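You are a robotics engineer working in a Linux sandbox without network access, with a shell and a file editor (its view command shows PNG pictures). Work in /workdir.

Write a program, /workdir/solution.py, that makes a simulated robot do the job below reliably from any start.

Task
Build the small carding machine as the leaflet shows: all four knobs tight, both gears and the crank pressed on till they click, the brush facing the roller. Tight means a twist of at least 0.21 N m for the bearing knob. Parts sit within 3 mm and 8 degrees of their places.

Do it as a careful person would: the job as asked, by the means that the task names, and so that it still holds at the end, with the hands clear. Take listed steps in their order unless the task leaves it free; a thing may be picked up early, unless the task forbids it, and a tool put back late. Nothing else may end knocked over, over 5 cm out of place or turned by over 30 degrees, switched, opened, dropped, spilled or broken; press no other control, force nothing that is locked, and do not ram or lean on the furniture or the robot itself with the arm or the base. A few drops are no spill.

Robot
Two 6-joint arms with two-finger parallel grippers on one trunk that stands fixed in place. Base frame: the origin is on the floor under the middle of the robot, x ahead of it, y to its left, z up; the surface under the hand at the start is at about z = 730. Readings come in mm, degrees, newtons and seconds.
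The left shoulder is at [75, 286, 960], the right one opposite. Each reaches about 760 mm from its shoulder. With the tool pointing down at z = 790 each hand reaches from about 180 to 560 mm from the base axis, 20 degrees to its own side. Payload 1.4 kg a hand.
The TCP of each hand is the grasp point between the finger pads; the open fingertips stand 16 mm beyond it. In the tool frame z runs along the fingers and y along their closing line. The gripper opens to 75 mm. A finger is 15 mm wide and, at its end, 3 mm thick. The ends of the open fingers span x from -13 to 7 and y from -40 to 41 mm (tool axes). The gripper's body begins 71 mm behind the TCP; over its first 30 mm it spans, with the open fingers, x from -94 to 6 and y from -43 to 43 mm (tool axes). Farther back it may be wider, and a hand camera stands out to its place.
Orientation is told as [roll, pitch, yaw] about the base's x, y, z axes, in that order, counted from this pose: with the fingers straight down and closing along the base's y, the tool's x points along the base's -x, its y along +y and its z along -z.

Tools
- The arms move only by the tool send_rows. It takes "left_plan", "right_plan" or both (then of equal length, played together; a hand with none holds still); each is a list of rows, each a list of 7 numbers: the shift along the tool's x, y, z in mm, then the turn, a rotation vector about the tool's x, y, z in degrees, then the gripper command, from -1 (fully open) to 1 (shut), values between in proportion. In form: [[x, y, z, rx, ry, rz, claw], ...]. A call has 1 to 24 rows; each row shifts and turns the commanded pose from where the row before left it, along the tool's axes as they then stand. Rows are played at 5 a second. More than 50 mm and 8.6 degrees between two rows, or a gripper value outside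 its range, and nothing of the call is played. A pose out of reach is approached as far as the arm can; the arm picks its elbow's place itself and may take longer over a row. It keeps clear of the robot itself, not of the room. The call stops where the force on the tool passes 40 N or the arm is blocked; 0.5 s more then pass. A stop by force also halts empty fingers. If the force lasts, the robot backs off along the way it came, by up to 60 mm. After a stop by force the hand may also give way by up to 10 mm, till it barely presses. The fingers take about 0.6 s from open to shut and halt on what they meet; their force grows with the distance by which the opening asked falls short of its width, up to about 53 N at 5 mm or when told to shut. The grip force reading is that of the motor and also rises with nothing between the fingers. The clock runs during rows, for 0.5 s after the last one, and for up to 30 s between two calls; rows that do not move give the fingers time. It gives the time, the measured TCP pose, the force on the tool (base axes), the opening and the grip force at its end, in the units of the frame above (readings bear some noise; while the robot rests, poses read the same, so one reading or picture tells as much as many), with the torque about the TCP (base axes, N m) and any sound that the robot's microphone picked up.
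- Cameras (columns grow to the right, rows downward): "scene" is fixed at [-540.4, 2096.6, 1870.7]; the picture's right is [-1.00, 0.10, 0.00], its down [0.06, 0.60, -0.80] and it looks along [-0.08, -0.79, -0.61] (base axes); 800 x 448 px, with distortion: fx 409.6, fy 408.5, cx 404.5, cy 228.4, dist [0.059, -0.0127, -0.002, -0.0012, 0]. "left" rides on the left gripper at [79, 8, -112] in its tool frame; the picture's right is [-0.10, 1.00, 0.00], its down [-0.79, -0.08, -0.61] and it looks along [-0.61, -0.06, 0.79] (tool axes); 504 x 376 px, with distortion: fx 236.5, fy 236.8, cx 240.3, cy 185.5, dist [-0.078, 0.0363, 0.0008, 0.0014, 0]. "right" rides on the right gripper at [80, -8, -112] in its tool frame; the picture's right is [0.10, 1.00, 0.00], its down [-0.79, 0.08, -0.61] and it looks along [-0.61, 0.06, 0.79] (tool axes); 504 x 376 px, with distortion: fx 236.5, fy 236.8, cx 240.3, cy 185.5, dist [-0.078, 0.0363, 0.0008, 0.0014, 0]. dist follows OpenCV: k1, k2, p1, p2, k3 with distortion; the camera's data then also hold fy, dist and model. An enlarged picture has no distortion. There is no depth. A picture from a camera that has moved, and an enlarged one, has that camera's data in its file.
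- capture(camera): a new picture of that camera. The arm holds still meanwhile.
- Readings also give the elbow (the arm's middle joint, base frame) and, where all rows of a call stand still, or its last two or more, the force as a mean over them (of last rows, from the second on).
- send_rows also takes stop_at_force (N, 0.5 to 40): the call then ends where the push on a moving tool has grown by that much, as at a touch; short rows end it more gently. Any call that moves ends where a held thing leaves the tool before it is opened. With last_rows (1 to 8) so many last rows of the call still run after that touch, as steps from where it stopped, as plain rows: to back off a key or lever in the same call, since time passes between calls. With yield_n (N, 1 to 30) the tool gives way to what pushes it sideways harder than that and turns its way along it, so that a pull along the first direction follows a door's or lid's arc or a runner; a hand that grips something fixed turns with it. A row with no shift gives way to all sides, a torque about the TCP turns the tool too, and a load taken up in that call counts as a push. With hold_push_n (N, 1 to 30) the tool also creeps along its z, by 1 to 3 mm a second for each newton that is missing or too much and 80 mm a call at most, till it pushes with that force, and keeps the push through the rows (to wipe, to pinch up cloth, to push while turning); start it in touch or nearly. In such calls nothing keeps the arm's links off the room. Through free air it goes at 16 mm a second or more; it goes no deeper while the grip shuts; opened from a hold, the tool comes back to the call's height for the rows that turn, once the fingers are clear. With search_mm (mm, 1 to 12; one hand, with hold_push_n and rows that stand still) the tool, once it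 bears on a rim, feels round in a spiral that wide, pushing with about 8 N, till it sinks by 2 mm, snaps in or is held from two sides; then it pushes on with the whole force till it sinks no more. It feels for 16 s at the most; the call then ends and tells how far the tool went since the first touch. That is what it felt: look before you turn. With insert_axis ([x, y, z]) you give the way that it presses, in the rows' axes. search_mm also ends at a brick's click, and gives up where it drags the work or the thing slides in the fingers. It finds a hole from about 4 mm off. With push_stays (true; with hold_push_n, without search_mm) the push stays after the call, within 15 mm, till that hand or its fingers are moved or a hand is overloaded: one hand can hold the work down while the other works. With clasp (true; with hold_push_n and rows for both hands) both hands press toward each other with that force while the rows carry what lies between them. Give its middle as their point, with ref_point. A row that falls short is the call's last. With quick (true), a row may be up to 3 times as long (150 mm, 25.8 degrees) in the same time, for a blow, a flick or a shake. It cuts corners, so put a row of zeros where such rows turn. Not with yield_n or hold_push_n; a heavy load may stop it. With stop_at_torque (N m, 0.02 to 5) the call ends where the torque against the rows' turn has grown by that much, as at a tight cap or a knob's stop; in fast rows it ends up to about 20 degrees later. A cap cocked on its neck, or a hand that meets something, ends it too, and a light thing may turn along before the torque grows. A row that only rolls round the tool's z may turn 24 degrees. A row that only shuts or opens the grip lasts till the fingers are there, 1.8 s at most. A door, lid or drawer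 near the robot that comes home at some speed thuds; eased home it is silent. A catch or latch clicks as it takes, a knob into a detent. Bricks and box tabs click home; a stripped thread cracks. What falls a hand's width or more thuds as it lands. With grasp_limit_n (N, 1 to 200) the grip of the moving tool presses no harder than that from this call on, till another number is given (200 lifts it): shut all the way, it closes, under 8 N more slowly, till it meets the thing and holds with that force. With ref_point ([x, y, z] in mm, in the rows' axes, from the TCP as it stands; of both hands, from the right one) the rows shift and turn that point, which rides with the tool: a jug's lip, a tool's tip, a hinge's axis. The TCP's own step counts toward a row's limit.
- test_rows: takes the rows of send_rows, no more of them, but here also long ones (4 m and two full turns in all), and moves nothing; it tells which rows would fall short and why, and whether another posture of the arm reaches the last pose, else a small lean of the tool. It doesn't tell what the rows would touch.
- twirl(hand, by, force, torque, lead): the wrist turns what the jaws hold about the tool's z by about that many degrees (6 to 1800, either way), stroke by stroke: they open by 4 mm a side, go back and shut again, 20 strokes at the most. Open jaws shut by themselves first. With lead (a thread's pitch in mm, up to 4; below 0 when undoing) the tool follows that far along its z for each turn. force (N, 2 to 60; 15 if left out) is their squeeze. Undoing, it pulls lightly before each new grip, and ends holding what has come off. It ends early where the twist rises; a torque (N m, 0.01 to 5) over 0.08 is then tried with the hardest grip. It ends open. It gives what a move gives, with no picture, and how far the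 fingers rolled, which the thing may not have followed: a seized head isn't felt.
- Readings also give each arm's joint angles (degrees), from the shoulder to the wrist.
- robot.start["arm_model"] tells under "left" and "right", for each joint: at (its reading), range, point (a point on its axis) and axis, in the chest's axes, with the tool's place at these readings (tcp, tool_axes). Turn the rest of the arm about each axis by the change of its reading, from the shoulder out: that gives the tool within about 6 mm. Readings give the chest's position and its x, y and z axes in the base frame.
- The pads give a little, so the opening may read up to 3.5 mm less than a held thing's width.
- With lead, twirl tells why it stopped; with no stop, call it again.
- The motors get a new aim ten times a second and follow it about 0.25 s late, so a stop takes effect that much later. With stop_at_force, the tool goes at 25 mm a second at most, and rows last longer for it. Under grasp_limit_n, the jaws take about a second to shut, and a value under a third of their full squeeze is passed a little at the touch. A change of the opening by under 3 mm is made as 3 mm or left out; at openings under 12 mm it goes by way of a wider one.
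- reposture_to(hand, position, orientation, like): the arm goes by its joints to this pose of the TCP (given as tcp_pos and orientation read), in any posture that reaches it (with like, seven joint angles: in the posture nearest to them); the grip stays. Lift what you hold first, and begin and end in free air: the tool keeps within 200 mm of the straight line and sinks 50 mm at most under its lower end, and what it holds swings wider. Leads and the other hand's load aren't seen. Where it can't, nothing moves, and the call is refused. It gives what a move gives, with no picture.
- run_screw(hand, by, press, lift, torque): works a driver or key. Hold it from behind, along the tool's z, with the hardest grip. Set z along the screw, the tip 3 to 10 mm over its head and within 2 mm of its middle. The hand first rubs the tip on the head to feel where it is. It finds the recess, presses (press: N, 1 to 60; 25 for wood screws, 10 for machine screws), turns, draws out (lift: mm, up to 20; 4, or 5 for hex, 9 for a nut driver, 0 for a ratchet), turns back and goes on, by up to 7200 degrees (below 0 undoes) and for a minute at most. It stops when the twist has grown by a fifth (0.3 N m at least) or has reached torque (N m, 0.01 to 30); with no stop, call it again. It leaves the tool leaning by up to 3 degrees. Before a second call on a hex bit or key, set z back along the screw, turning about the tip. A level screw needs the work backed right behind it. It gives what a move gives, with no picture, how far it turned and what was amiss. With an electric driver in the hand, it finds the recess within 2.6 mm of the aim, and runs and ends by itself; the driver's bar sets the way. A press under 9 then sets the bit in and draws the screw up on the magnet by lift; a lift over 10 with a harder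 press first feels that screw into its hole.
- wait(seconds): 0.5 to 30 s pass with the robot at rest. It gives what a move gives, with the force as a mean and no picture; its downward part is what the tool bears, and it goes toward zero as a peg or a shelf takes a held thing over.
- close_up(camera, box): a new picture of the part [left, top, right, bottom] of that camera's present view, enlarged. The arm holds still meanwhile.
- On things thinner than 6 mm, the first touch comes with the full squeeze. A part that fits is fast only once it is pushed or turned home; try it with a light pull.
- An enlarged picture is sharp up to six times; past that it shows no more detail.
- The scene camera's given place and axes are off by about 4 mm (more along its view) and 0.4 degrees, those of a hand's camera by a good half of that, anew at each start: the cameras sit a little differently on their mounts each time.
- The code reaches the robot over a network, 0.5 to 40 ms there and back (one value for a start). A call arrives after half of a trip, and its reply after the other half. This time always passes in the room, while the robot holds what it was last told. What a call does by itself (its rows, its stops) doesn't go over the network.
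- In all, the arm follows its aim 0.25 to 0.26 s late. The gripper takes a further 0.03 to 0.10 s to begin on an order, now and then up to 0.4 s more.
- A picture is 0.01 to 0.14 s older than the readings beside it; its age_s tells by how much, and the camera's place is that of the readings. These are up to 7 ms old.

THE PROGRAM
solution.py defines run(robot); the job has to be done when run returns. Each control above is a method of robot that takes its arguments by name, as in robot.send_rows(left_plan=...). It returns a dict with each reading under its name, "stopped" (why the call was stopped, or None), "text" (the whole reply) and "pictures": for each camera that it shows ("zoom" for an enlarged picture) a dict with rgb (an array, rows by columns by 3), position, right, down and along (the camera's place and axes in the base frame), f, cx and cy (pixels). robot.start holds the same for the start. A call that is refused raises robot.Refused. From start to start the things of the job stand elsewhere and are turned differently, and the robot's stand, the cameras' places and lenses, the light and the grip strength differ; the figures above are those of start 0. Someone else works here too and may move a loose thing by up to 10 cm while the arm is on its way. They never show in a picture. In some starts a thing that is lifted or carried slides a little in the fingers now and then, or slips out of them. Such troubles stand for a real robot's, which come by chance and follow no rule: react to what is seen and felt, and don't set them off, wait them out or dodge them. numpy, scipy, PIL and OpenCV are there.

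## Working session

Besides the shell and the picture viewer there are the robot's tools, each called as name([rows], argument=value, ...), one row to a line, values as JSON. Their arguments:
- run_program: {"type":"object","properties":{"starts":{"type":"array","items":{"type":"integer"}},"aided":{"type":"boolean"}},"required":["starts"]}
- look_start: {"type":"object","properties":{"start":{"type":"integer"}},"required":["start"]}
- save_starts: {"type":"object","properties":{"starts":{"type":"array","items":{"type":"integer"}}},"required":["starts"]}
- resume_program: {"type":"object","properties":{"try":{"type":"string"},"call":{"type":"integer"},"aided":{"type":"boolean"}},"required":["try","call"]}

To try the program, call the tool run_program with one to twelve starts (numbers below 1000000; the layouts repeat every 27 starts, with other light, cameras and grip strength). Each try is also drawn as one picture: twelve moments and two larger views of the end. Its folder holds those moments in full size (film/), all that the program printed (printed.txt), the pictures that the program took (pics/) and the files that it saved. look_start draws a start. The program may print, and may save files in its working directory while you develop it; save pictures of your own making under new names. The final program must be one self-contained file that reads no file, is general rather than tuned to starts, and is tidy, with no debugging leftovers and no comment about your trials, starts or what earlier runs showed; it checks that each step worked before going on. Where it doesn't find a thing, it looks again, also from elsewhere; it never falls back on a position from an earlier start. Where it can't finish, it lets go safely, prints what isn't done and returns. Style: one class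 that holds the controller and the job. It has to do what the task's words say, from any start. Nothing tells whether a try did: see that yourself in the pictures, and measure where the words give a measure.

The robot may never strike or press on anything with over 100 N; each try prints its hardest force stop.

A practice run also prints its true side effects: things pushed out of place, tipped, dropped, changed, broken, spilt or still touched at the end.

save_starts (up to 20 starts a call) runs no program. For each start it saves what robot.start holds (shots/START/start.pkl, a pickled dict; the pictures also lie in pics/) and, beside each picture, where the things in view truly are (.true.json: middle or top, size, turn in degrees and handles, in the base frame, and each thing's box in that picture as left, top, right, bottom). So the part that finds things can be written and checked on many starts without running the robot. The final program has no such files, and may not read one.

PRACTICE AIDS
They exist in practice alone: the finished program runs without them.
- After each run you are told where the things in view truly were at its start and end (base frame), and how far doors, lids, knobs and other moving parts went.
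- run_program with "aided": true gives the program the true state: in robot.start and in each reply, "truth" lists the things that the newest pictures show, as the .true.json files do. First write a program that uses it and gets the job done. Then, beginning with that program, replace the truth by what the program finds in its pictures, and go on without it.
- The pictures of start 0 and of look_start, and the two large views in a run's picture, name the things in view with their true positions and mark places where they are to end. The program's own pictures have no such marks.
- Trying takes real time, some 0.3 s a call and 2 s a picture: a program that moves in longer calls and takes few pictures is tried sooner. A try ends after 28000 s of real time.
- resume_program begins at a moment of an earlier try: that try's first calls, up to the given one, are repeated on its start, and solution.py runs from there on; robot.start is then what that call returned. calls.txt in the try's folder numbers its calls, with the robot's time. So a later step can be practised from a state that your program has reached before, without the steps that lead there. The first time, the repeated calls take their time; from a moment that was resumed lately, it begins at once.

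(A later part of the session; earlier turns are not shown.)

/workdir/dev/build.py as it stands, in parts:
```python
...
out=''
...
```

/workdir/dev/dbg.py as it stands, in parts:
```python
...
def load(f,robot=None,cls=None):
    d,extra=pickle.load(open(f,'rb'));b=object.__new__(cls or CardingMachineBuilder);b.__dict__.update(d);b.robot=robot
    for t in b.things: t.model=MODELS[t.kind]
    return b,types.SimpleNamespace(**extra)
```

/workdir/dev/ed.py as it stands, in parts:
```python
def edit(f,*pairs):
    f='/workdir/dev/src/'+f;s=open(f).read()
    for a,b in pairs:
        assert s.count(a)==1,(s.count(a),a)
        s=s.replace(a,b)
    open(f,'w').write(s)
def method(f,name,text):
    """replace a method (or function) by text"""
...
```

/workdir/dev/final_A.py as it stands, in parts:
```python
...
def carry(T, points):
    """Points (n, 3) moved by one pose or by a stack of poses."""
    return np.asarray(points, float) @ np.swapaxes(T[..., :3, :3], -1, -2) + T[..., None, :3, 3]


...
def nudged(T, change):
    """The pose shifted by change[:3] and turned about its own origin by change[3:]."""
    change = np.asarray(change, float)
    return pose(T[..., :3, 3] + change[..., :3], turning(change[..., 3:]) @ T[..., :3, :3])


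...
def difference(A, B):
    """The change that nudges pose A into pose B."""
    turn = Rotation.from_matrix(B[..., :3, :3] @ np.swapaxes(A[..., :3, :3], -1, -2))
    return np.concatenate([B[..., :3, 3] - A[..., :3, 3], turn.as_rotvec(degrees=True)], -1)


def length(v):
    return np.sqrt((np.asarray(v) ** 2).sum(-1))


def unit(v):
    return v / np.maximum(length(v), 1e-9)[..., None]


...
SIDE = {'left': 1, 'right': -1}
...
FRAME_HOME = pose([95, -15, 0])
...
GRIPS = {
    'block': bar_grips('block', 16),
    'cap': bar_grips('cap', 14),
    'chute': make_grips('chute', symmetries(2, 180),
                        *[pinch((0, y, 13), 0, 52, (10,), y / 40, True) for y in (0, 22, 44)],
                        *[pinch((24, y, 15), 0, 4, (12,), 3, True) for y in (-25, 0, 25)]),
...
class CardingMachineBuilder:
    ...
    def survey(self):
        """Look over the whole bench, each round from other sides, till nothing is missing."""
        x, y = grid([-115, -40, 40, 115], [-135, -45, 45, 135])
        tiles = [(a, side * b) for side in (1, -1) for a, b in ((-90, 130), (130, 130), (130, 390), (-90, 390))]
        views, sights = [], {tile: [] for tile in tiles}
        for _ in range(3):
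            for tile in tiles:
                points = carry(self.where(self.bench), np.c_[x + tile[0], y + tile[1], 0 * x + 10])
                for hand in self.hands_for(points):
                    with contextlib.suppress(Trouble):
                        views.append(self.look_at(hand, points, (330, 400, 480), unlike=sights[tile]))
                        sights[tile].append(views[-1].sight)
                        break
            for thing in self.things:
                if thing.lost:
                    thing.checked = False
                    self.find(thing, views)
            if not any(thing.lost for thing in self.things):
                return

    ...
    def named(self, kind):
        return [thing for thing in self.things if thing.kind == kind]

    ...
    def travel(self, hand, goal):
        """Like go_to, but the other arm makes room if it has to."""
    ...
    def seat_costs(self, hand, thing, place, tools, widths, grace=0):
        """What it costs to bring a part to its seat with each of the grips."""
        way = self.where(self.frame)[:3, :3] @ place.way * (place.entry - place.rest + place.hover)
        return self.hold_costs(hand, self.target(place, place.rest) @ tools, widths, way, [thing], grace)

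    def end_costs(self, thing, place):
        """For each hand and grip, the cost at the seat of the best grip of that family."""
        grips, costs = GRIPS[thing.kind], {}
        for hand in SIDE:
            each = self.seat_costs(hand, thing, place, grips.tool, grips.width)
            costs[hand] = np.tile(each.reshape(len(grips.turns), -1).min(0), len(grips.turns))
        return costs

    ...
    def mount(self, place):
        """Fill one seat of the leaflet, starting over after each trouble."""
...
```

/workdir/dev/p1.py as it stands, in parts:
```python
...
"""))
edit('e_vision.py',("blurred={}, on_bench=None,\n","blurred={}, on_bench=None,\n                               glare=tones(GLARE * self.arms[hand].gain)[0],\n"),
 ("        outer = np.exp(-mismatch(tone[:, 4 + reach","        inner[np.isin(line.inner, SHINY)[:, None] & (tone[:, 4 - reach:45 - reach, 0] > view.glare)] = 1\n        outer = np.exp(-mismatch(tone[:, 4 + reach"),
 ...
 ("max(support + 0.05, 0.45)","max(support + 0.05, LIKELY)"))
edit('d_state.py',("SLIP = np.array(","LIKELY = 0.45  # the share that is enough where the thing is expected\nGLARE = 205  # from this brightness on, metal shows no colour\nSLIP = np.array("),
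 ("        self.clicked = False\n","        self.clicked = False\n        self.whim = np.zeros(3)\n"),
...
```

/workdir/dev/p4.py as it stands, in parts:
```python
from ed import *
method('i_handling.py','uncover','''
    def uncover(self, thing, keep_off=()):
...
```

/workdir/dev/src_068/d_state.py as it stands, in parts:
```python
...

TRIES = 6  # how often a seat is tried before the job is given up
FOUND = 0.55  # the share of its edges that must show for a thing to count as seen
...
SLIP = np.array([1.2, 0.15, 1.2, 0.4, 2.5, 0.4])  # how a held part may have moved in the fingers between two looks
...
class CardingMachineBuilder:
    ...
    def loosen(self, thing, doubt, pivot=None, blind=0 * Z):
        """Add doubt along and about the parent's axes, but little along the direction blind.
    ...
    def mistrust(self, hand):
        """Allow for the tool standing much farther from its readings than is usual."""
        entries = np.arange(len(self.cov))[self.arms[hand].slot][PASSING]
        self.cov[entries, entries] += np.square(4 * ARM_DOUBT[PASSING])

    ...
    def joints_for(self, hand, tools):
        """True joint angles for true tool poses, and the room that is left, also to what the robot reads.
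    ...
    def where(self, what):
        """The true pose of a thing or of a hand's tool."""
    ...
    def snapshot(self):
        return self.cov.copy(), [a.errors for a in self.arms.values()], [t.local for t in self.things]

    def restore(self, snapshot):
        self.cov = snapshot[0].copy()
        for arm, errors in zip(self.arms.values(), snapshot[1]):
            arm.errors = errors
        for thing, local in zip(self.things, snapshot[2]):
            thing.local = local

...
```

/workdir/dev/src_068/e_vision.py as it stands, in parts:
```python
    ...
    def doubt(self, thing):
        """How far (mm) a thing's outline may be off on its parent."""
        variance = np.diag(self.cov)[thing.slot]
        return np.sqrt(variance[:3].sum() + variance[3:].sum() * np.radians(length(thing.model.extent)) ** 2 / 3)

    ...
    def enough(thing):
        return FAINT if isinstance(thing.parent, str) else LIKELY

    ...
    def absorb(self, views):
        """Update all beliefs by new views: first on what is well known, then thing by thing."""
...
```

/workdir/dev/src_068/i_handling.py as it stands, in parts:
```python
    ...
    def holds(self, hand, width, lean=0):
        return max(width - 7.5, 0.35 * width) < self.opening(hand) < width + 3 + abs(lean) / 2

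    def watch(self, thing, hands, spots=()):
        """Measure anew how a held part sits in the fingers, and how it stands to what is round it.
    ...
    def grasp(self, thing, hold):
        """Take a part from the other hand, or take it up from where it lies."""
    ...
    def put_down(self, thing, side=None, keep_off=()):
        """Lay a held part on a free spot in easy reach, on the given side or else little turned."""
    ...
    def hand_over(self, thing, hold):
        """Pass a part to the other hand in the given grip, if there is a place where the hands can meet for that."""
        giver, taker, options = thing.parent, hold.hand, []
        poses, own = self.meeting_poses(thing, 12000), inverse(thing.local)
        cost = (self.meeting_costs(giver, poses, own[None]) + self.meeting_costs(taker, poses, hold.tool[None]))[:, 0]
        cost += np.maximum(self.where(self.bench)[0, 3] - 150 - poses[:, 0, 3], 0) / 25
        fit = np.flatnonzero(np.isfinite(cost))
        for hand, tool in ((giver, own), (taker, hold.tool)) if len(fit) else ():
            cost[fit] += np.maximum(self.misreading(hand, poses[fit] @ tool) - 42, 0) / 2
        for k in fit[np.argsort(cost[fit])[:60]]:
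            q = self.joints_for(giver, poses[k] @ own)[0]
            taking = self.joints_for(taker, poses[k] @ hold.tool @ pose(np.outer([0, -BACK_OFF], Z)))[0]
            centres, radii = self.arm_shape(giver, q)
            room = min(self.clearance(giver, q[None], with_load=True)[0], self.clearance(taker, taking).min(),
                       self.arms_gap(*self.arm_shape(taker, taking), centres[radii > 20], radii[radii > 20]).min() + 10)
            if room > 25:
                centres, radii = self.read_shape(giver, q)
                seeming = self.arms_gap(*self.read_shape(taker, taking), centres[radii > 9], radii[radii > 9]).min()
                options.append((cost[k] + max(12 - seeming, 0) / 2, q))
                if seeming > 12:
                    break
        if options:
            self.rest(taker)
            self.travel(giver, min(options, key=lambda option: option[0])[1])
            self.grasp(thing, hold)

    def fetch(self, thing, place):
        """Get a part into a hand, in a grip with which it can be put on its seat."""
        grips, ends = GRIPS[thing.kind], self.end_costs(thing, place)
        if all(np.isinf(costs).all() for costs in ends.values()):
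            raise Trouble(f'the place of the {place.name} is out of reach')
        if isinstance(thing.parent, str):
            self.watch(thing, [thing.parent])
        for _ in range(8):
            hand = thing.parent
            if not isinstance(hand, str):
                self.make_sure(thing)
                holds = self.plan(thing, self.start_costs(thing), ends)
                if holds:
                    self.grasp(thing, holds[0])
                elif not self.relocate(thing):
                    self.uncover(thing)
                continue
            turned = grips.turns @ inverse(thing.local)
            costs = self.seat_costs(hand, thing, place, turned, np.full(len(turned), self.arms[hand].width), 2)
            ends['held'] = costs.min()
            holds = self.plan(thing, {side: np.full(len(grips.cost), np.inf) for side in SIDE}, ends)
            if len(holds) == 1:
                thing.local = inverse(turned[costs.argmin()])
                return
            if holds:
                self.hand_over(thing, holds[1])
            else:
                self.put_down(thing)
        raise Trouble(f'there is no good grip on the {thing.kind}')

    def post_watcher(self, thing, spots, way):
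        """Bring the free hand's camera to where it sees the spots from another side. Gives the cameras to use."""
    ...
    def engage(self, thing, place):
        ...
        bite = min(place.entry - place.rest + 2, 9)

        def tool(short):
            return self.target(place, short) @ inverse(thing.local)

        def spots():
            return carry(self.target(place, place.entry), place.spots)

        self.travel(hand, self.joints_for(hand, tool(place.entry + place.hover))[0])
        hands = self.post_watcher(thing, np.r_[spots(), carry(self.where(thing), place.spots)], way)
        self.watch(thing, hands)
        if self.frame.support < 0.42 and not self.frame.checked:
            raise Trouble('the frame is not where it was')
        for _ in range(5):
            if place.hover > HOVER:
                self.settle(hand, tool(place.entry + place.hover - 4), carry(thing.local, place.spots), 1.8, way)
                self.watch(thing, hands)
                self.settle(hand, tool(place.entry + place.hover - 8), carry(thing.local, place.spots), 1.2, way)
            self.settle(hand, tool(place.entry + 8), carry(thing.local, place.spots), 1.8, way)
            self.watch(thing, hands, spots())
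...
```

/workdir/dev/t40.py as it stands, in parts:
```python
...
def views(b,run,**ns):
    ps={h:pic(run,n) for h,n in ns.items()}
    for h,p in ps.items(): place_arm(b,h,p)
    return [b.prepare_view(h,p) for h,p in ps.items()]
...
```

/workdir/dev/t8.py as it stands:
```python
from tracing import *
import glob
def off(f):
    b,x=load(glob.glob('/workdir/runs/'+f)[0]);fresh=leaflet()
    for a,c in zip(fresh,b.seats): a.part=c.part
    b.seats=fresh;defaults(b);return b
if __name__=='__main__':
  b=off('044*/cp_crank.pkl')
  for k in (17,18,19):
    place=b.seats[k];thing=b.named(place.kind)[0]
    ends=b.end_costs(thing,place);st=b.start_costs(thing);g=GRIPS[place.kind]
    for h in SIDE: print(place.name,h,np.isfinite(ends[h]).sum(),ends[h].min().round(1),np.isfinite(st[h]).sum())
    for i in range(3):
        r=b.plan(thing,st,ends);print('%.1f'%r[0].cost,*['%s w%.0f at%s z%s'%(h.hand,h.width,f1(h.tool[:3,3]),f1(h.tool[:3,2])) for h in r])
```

View /workdir/pics/sheet.png

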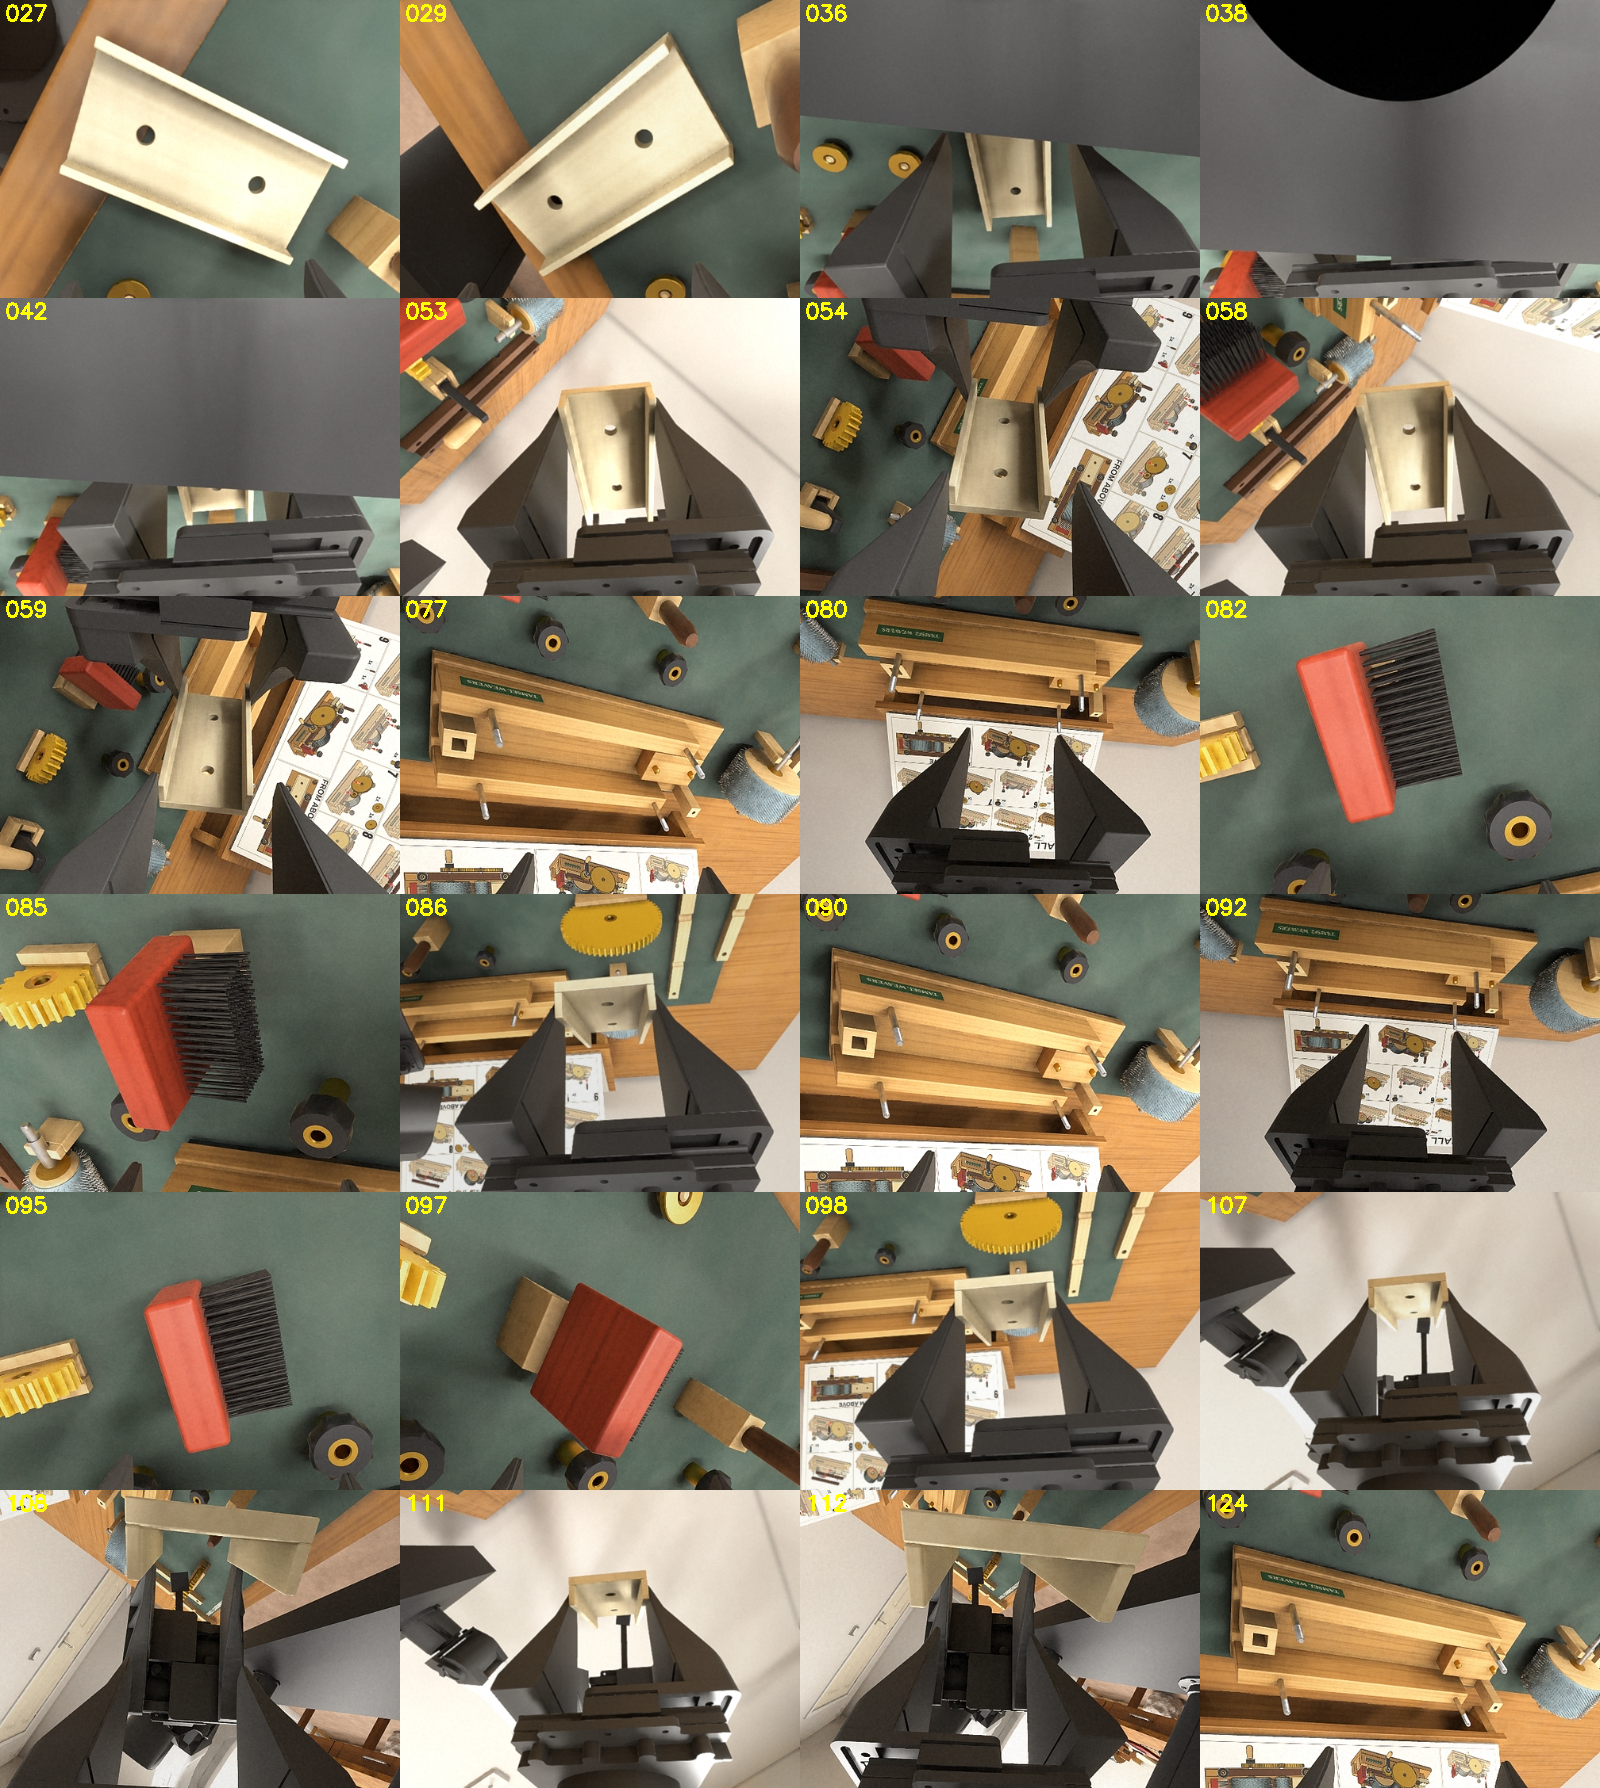

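```bash
cd /workdir/dev; export PYTHONPATH=/workdir/dev:$PYTHONPATH; cat > /tmp/e1.py <<'E'
from ed import *
method('e_vision.py','confirm','''
    def confirm(self, thing, views, doubt, pivot=None, blind=0 * Z):
        """Whether views bear out where a thing is thought to be, give or take a doubt.

        If they do not at once, it is looked for farther off; a fit that needs it to have turned counts less.
        """
        start, before, trials = self.snapshot(), thing.local, []
        for shift, turn in ((1, 1), (6, 1), (4, 4), (8, 8)):
            self.restore(start)
            self.loosen(thing, np.repeat([shift, turn], 3) * doubt, pivot, blind * (shift == turn))
            if trials and isinstance(thing.parent, str):
                self.mistrust(thing.parent)
            self.absorb(views)
            merit = thing.support - (0.08 + length(difference(before, thing.local)[3:]) / 400) * bool(trials)
            if merit > 0.66 or not trials and (merit > 0.52 or thing.mass < 12):
                return True
            trials.append((merit, thing.support, self.snapshot()))
        _, thing.support, state = max(trials, key=lambda trial: trial[0])
        self.restore(state)
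        return thing.support > self.enough(thing)
''')
edit('i_handling.py',
("""        self.travel(hand, self.joints_for(hand, tool(place.entry + place.hover))[0])
        hands = self.post_watcher(thing, np.r_[spots(), carry(self.where(thing), place.spots)], way)
        self.watch(thing, hands)
        if self.frame.support""","""        for _ in range(3):
            held = thing.local
            self.travel(hand, self.joints_for(hand, tool(place.entry + place.hover))[0])
            hands = self.post_watcher(thing, np.r_[spots(), carry(self.where(thing), place.spots)], way)
            self.watch(thing, hands)
            if length(difference(held, thing.local)[3:]) < 14:
                break
        if self.frame.support"""),
('''        """Pass a part to the other hand in the given grip, if there is a place where the hands can meet for that."""
''','''        """Pass a part to the other hand in the given grip. Gives False if the hands have no place to meet for that."""
'''),
("""            self.grasp(thing, hold)

    def fetch""","""            self.grasp(thing, hold)
        return bool(options)

    def fetch"""),
("""        for _ in range(8):
            hand = thing.parent
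""","""        for count in range(10):
            hand = thing.parent
"""),
("""            if holds:
                self.hand_over(thing, holds[1])
            else:
                self.put_down(thing)
""","""            if not holds or not self.hand_over(thing, holds[1]) and count % 5 == 4:
                self.put_down(thing)
"""))
edit('d_state.py',("TRIES = 6 ","TRIES = 8 "))
E
python3 /tmp/e1.py; python3 build.py; cat > /tmp/k.py <<'E'
from t40 import *
run='068_start163';b,_=load('/tmp/k163.pkl');knob=b.arms['right'].load
bl=unit(b.arms['right'].mount[:3, 3] - 10 * Z)
vs=views(b,run,right=911);b.confirm(knob,vs,SLIP,pivot=10*Z,blind=bl)
vs=views(b,run,left=917,right=918)
start=b.snapshot();l=knob.local
for seed in range(6):
    b.random=np.random.default_rng(seed);b.restore(start)
    print(b.confirm(knob,vs,SLIP,pivot=10*Z,blind=bl),'%.2f'%knob.support,f1(difference(l,knob.local)))
E
python3 /tmp/k.py
cat > /tmp/scan18.py <<'E'
from t24 import *
b=off('067_start153/cp_large_gear.pkl')
print(f1(difference(FRAME_HOME,b.frame.local)),f1((b.where(b.bench)@FRAME_HOME)[:3,3]))
for dx,dy in ((-42,0),(-34,0)):
  for yaw in (-20,-11,0,8,14,20,26):
    b.frame.local=nudged(FRAME_HOME,[dx,dy,0,0,0,yaw]);out=[]
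    for k in (15,16,17,18,19):
        place=b.seats[k];thing=b.named(place.kind)[0]
        e=b.end_costs(thing,place);g=GRIPS[place.kind]
        out.append('%s L%.0f R%.0f'%(place.name[:7],(e['left']+g.cost).min(),(e['right']+g.cost).min()))
    print(dx,dy,yaw,' | '.join(out),flush=True)
E
time python3 /tmp/scan18.py
```

```text
True 0.81 [1.5 0.1 10.1 -0.7 2.2 -0.2]
True 0.80 [1.7 0.1 9.8 -0.6 2.3 -0.2]
True 0.81 [1.5 0.1 10.2 -0.7 2.3 -0.2]
True 0.82 [1.6 0.1 10.1 -0.6 2.4 -0.2]
True 0.80 [1.7 0.2 10.1 -0.7 2.5 -0.2]
True 0.81 [1.6 0.1 10.1 -0.6 2.5 -0.2]
[-36.5 10.8 0.1 0.0 -0.3 -11.3] [678.1 118.2 740.2]
-42 0 -20 large g Linf R13 | small g L4 R4 | crank Linf Rinf | pick L1 Rinf | brush L13 R4
-42 0 -11 large g Linf Rinf | small g L1 R1 | crank L1 Rinf | pick L1 Rinf | brush Linf R4
-42 0 0 large g L3 Rinf | small g L1 R1 | crank L1 R1 | pick L1 Rinf | brush Linf Rinf
-42 0 8 large g L1 Rinf | small g L1 R1 | crank L1 R1 | pick L1 Rinf | brush Linf Rinf
-42 0 14 large g L1 Rinf | small g L1 R1 | crank L1 R1 | pick L1 Rinf | brush Linf Rinf
-42 0 20 large g L1 Rinf | small g L1 R1 | crank L1 R1 | pick L1 Rinf | brush Linf Rinf
-42 0 26 large g L1 Rinf | small g L1 R1 | crank L1 R1 | pick L1 Rinf | brush Linf Rinf
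-34 0 -20 large g Linf Rinf | small g L1 R2 | crank Linf Rinf | pick L2 Rinf | brush Linf R5
-34 0 -11 large g Linf Rinf | small g L1 R1 | crank L2 Rinf | pick L1 Rinf | brush Linf R4
-34 0 0 large g L8 Rinf | small g L1 R1 | crank L1 R1 | pick L1 Rinf | brush Linf Rinf
-34 0 8 large g L1 Rinf | small g L1 R1 | crank L1 R1 | pick L1 Rinf | brush Linf Rinf
-34 0 14 large g L1 Rinf | small g L1 R1 | crank L1 R1 | pick L1 Rinf | brush Linf Rinf
-34 0 20 large g L1 Rinf | small g L1 R1 | crank L1 R1 | pick L1 Rinf | brush Linf Rinf
-34 0 26 large g L1 Rinf | small g L1 R1 | crank L1 R1 | pick L1 Rinf | brush Linf Rinf
real	0m7.468s
user	0m7.269s
sys	0m0.259s
```

```bash
cd /workdir/dev; export PYTHONPATH=/workdir/dev:$PYTHONPATH; cat > /tmp/scan18.py <<'E'
from t24 import *
b=off('067_start153/cp_large_gear.pkl')
for dx,dy in ((-44,0),(-44,8),(-38,0),(-38,8),(-32,8)):
  for yaw in (-8,-6,-4,-2,0,2,4):
    b.frame.local=nudged(FRAME_HOME,[dx,dy,0,0,0,yaw]);out=[]
    for k in (15,17,19):
        place=b.seats[k];thing=b.named(place.kind)[0];g=GRIPS[place.kind]
        out.append('%s '%place.name[:7]+' '.join('%.0f'%min((b.seat_costs(h,thing,place,g.tool,g.width,gr)+g.cost).min() for h in SIDE) for gr in (0,3)))
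    print(dx,dy,yaw,' | '.join(out),flush=True)
E
time python3 /tmp/scan18.py; grep -n "frame at\|stud \|drawn;" ../runs/066_start153/log.txt | cut -c1-170
```

```text
-44 0 -8 large g inf inf | crank 1 1 | brush 5 3
-44 0 -6 large g inf inf | crank 1 1 | brush 9 5
-44 0 -4 large g inf 19 | crank 1 1 | brush inf inf
-44 0 -2 large g 9 5 | crank 1 1 | brush inf inf
-44 0 0 large g 3 2 | crank 1 1 | brush inf inf
-44 0 2 large g 2 2 | crank 1 1 | brush inf inf
-44 0 4 large g 2 1 | crank 1 1 | brush inf inf
-44 8 -8 large g inf inf | crank 2 1 | brush 5 3
-44 8 -6 large g inf inf | crank 1 1 | brush 8 5
-44 8 -4 large g inf inf | crank 1 1 | brush inf inf
-44 8 -2 large g 14 5 | crank 1 1 | brush inf inf
-44 8 0 large g 3 2 | crank 1 1 | brush inf inf
-44 8 2 large g 2 2 | crank 1 1 | brush inf inf
-44 8 4 large g 2 1 | crank 1 1 | brush inf inf
-38 0 -8 large g inf inf | crank 1 1 | brush 5 3
-38 0 -6 large g inf inf | crank 1 1 | brush 13 7
-38 0 -4 large g inf inf | crank 1 1 | brush inf inf
-38 0 -2 large g inf 8 | crank 1 1 | brush inf inf
-38 0 0 large g 5 3 | crank 1 1 | brush inf inf
-38 0 2 large g 2 2 | crank 1 1 | brush inf inf
-38 0 4 large g 2 2 | crank 1 1 | brush inf inf
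-38 8 -8 large g inf inf | crank 3 1 | brush 5 3
-38 8 -6 large g inf inf | crank 1 1 | brush 15 8
-38 8 -4 large g inf inf | crank 1 1 | brush inf inf
-38 8 -2 large g inf 10 | crank 1 1 | brush inf inf
-38 8 0 large g 5 3 | crank 1 1 | brush inf inf
-38 8 2 large g 2 2 | crank 1 1 | brush inf inf
-38 8 4 large g 2 2 | crank 1 1 | brush inf inf
-32 8 -8 large g inf inf | crank 3 1 | brush 7 4
-32 8 -6 large g inf inf | crank 1 1 | brush inf inf
-32 8 -4 large g inf inf | crank 1 1 | brush inf inf
-32 8 -2 large g inf inf | crank 1 1 | brush inf inf
-32 8 0 large g 19 6 | crank 1 1 | brush inf inf
-32 8 2 large g 4 3 | crank 1 1 | brush inf inf
-32 8 4 large g 2 2 | crank 1 1 | brush inf inf
17: 338   482    frame at [-49.7 5.0 0.2 0.1 -0.3 30.6]
241: 637   840   stud [-40.0 -108.0 0.0] way [-44.9 -13.1 -0.1] left at [-48.6 -100.8 112.1] z [0.7 -0.6 -0.3] y [0.6 0.8 0.0]
248: 646   855   drawn; left [-8.8 4.2 -0.4 1.3 1.4 1.2] effort [1.9 0.3 0.8 2.7 -2.9 0.7] F [14.2 -3.0 -0.6]
249: 647   856   drawn; left [-7.0 4.0 0.3 1.1 0.9 1.2] effort [2.0 0.5 1.3 4.5 -2.3 0.6] F [15.4 -2.6 0.4]
250: 648   857   drawn; left [-6.7 3.2 1.2 1.1 0.9 1.1] effort [2.0 0.7 1.7 6.0 -1.6 0.5] F [17.4 -3.9 0.5]
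251: 649   858   drawn; left [-5.0 3.4 1.2 0.9 0.8 1.0] effort [2.0 0.8 2.1 7.4 -1.1 0.4] F [14.3 -3.0 0.3]
256: 657   870   frame at [-67.5 -4.9 0.2 0.1 -0.3 23.2]
258: 657   870   stud [-40.0 108.0 0.0] way [59.7 13.3 0.1] right at [-51.8 108.0 110.1] z [1.0 0.0 -0.2] y [0.0 1.0 0.0]
265: 667   889   drawn; left [13.3 -13.8 1.1 0.1 -0.5 -2.5] effort [-1.6 -0.4 -0.7 -2.4 1.3 -0.3] F [-13.2 -5.4 2.2]
266: 668   890   drawn; left [11.8 -12.2 1.2 0.5 -0.7 -2.2] effort [-3.2 -0.4 -0.6 -2.2 4.3 -0.9] F [-13.5 0.5 0.8]
267: 669   891   drawn; left [10.4 -10.4 1.4 0.4 -0.5 -1.9] effort [-4.7 -0.4 -0.6 -2.1 7.3 -1.5] F [-9.7 5.1 1.1]
272: 678   901   frame at [-42.2 11.7 0.2 0.1 -0.4 11.3]
274: 678   901   stud [-40.0 -108.0 0.0] way [-19.7 -2.3 -0.1] right at [-51.8 -108.0 110.1] z [1.0 0.0 -0.2] y [0.0 1.0 0.0]
281: 688   917   drawn; left [-3.0 -3.0 0.8 -0.6 0.4 -0.6] effort [1.1 0.4 1.1 2.6 -0.7 0.1] F [11.4 3.3 -0.6]
286: 696   926   frame at [-50.4 8.2 0.2 0.1 -0.4 8.5]
288: 696   926   stud [-40.0 108.0 0.0] way [21.7 2.0 0.1] left at [-51.1 104.0 110.1] z [0.9 0.3 -0.2] y [-0.3 0.9 0.0]
295: 705   943   drawn; left [5.4 -4.3 -0.7 -0.3 -0.0 -1.3] effort [-0.5 -0.5 -1.2 -2.9 -2.3 0.5] F [-12.7 0.3 2.4]
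296: 706   944   drawn; left [5.0 -3.8 -1.1 -0.5 -0.0 -1.4] effort [-0.2 -0.6 -1.6 -3.8 -4.0 0.9] F [-12.4 1.8 1.8]
297: 707   945   drawn; left [4.5 -3.2 -1.2 -0.4 0.2 -1.4] effort [0.1 -0.7 -1.9 -4.6 -5.5 1.2] F [-13.2 2.4 1.9]
298: 708   946   drawn; left [2.9 -1.4 -1.6 -0.3 0.3 -0.9] effort [0.3 -0.8 -2.2 -5.4 -6.8 1.5] F [-13.3 3.1 1.4]
303: 716   958   frame at [-40.8 12.1 0.2 0.1 -0.4 4.4]
376: 791  1073   stud [-40.0 108.0 0.0] way [23.2 -1.0 0.1] left at [-49.2 108.0 115.7] z [0.8 0.0 -0.6] y [0.0 1.0 0.0]
383: 802  1089   drawn; left [9.9 -4.1 -0.6 -0.5 -2.5 -0.6] effort [-0.2 -0.5 -1.4 -6.8 -0.1 -0.0] F [-13.8 1.6 4.3]
384: 803  1090   drawn; left [9.4 -2.0 -1.2 -0.3 -2.4 -0.3] effort [0.1 -0.7 -2.1 -9.8 -1.2 0.2] F [-15.0 2.2 5.2]
385: 804  1090   drawn; left [-1.2 -4.4 -1.9 -0.1 0.0 -0.8] effort [0.2 -0.9 -2.7 -12.6 -1.6 0.2] F [-9.6 2.8 -0.2]
390: 812  1100   frame at [-28.1 14.9 0.2 0.0 -0.4 -0.8]
392: 812  1100   stud [-40.0 -108.0 0.0] way [-30.6 2.7 -0.1] right at [-51.8 -108.0 110.1] z [1.0 0.0 -0.2] y [0.0 1.0 0.0]
399: 822  1117   drawn; left [-6.9 -1.8 0.3 -0.6 0.3 -0.9] effort [1.6 0.3 0.8 2.1 -0.8 0.1] F [8.9 -0.7 -0.7]
400: 823  1118   drawn; left [-4.8 -2.3 0.3 -0.5 0.3 -0.9] effort [1.8 0.5 1.1 2.9 -0.4 0.0] F [10.2 0.8 0.5]
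401: 824  1119   drawn; left [-4.4 -2.2 0.2 -0.4 0.2 -0.9] effort [1.9 0.6 1.4 3.5 0.1 -0.1] F [12.0 1.8 -0.1]
402: 825  1120   drawn; left [-3.8 -2.3 0.7 -0.4 0.2 -0.8] effort [1.9 0.7 1.6 4.1 0.7 -0.2] F [13.1 1.7 0.9]
407: 833  1131   frame at [-42.1 12.3 0.1 0.0 -0.4 -5.5]
409: 833  1131   stud [-40.0 108.0 0.0] way [10.4 -1.3 0.0] left at [-47.7 108.0 117.2] z [0.6 0.0 -0.8] y [0.0 1.0 0.0]
416: 842  1145   drawn; left [8.7 -0.4 -0.6 -0.4 -1.7 0.3] effort [0.0 -0.5 -1.4 -7.7 -0.3 -0.2] F [-11.0 1.6 2.3]
417: 843  1146   drawn; left [7.9 -0.6 -1.2 -0.4 -1.6 0.3] effort [-0.0 -0.6 -1.9 -10.5 -0.2 -0.4] F [-15.0 1.4 1.9]
418: 844  1147   drawn; left [7.0 -0.6 -1.6 -0.4 -1.7 0.3] effort [-0.0 -0.8 -2.3 -13.0 -0.2 -0.5] F [-12.8 1.8 3.1]
423: 853  1157   frame at [-29.3 11.2 0.1 -0.0 -0.4 -10.7]
425: 853  1157   stud [-40.0 -108.0 0.0] way [-13.1 2.3 -0.0] right at [-51.1 -112.0 110.1] z [0.9 0.3 -0.2] y [-0.3 0.9 0.0]
432: 863  1174   drawn; left [-3.8 -3.4 0.2 -0.6 0.5 -1.0] effort [1.8 0.3 0.8 1.9 -2.3 0.4] F [10.6 2.1 -0.5]
437: 871  1184   frame at [-33.4 11.0 0.1 -0.0 -0.4 -11.9]
real	0m9.365s
user	0m9.421s
sys	0m0.079s
```

```bash
cd /workdir; ls; cmp solution.py dev/final_A.py && echo same; wc -l dev/src/*.py dev/job.py; diff dev/final_A.py dev/job.py
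```

```text
dev
full.sh
kin0.py
mk.sh
pics
runs
shots
solution.py
start0
stitch.py
tab.py
v.sh
same
   204 dev/src/a_geometry.py
   189 dev/src/b_shapes.py
   147 dev/src/c_kit.py
   124 dev/src/c_kit2.py
   193 dev/src/d_state.py
   312 dev/src/e_vision.py
   285 dev/src/f_finding.py
   393 dev/src/g_motion.py
   163 dev/src/h_planning.py
   360 dev/src/i_handling.py
    70 dev/src/i_screwing.py
    78 dev/src/i_tpress.py
    98 dev/src/i_udrag.py
   143 dev/src/j_job.py
  2753 dev/job.py
  5512 total
676c676
< TRIES = 6  # how often a seat is tried before the job is given up
---
> TRIES = 8  # how often a seat is tried before the job is given up
1151,1154c1151,1157
<     def confirm(self, thing, views, doubt, **how):
<         """Whether views bear out where a thing is thought to be, give or take a doubt that is widened if need be."""
<         start, trials = self.snapshot(), []
<         for times, handicap in ((1, 0), (4, 0.08), (8, 0.1)):
---
>     def confirm(self, thing, views, doubt, pivot=None, blind=0 * Z):
>         """Whether views bear out where a thing is thought to be, give or take a doubt.
> 
>         If they do not at once, it is looked for farther off; a fit that needs it to have turned counts less.
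>         """
>         start, before, trials = self.snapshot(), thing.local, []
>         for shift, turn in ((1, 1), (6, 1), (4, 4), (8, 8)):
1156,1157c1159,1160
<             self.loosen(thing, times * np.array(doubt), **how)
<             if times > 1 and isinstance(thing.parent, str):
---
>             self.loosen(thing, np.repeat([shift, turn], 3) * doubt, pivot, blind * (shift == turn))
>             if trials and isinstance(thing.parent, str):
1160c1163,1164
<             if thing.support - handicap > 0.52 or thing.mass < 12 and not trials:
---
>             merit = thing.support - (0.08 + length(difference(before, thing.local)[3:]) / 400) * bool(trials)
>             if merit > 0.66 or not trials and (merit > 0.52 or thing.mass < 12):
1162c1166
<             trials.append((thing.support - handicap, thing.support, self.snapshot()))
---
>             trials.append((merit, thing.support, self.snapshot()))
2202c2206
<         """Pass a part to the other hand in the given grip, if there is a place where the hands can meet for that."""
---
>         """Pass a part to the other hand in the given grip. Gives False if the hands have no place to meet for that."""
2225a2230
>         return bool(options)
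2234c2239
<         for _ in range(8):
---
>         for count in range(10):
2251,2253c2256
<             if holds:
<                 self.hand_over(thing, holds[1])
<             else:
---
>             if not holds or not self.hand_over(thing, holds[1]) and count % 5 == 4:
2279,2281c2282,2288
<         self.travel(hand, self.joints_for(hand, tool(place.entry + place.hover))[0])
<         hands = self.post_watcher(thing, np.r_[spots(), carry(self.where(thing), place.spots)], way)
<         self.watch(thing, hands)
---
>         for _ in range(3):
>             held = thing.local
>             self.travel(hand, self.joints_for(hand, tool(place.entry + place.hover))[0])
>             hands = self.post_watcher(thing, np.r_[spots(), carry(self.where(thing), place.spots)], way)
>             self.watch(thing, hands)
>             if length(difference(held, thing.local)[3:]) < 14:
>                 break
```

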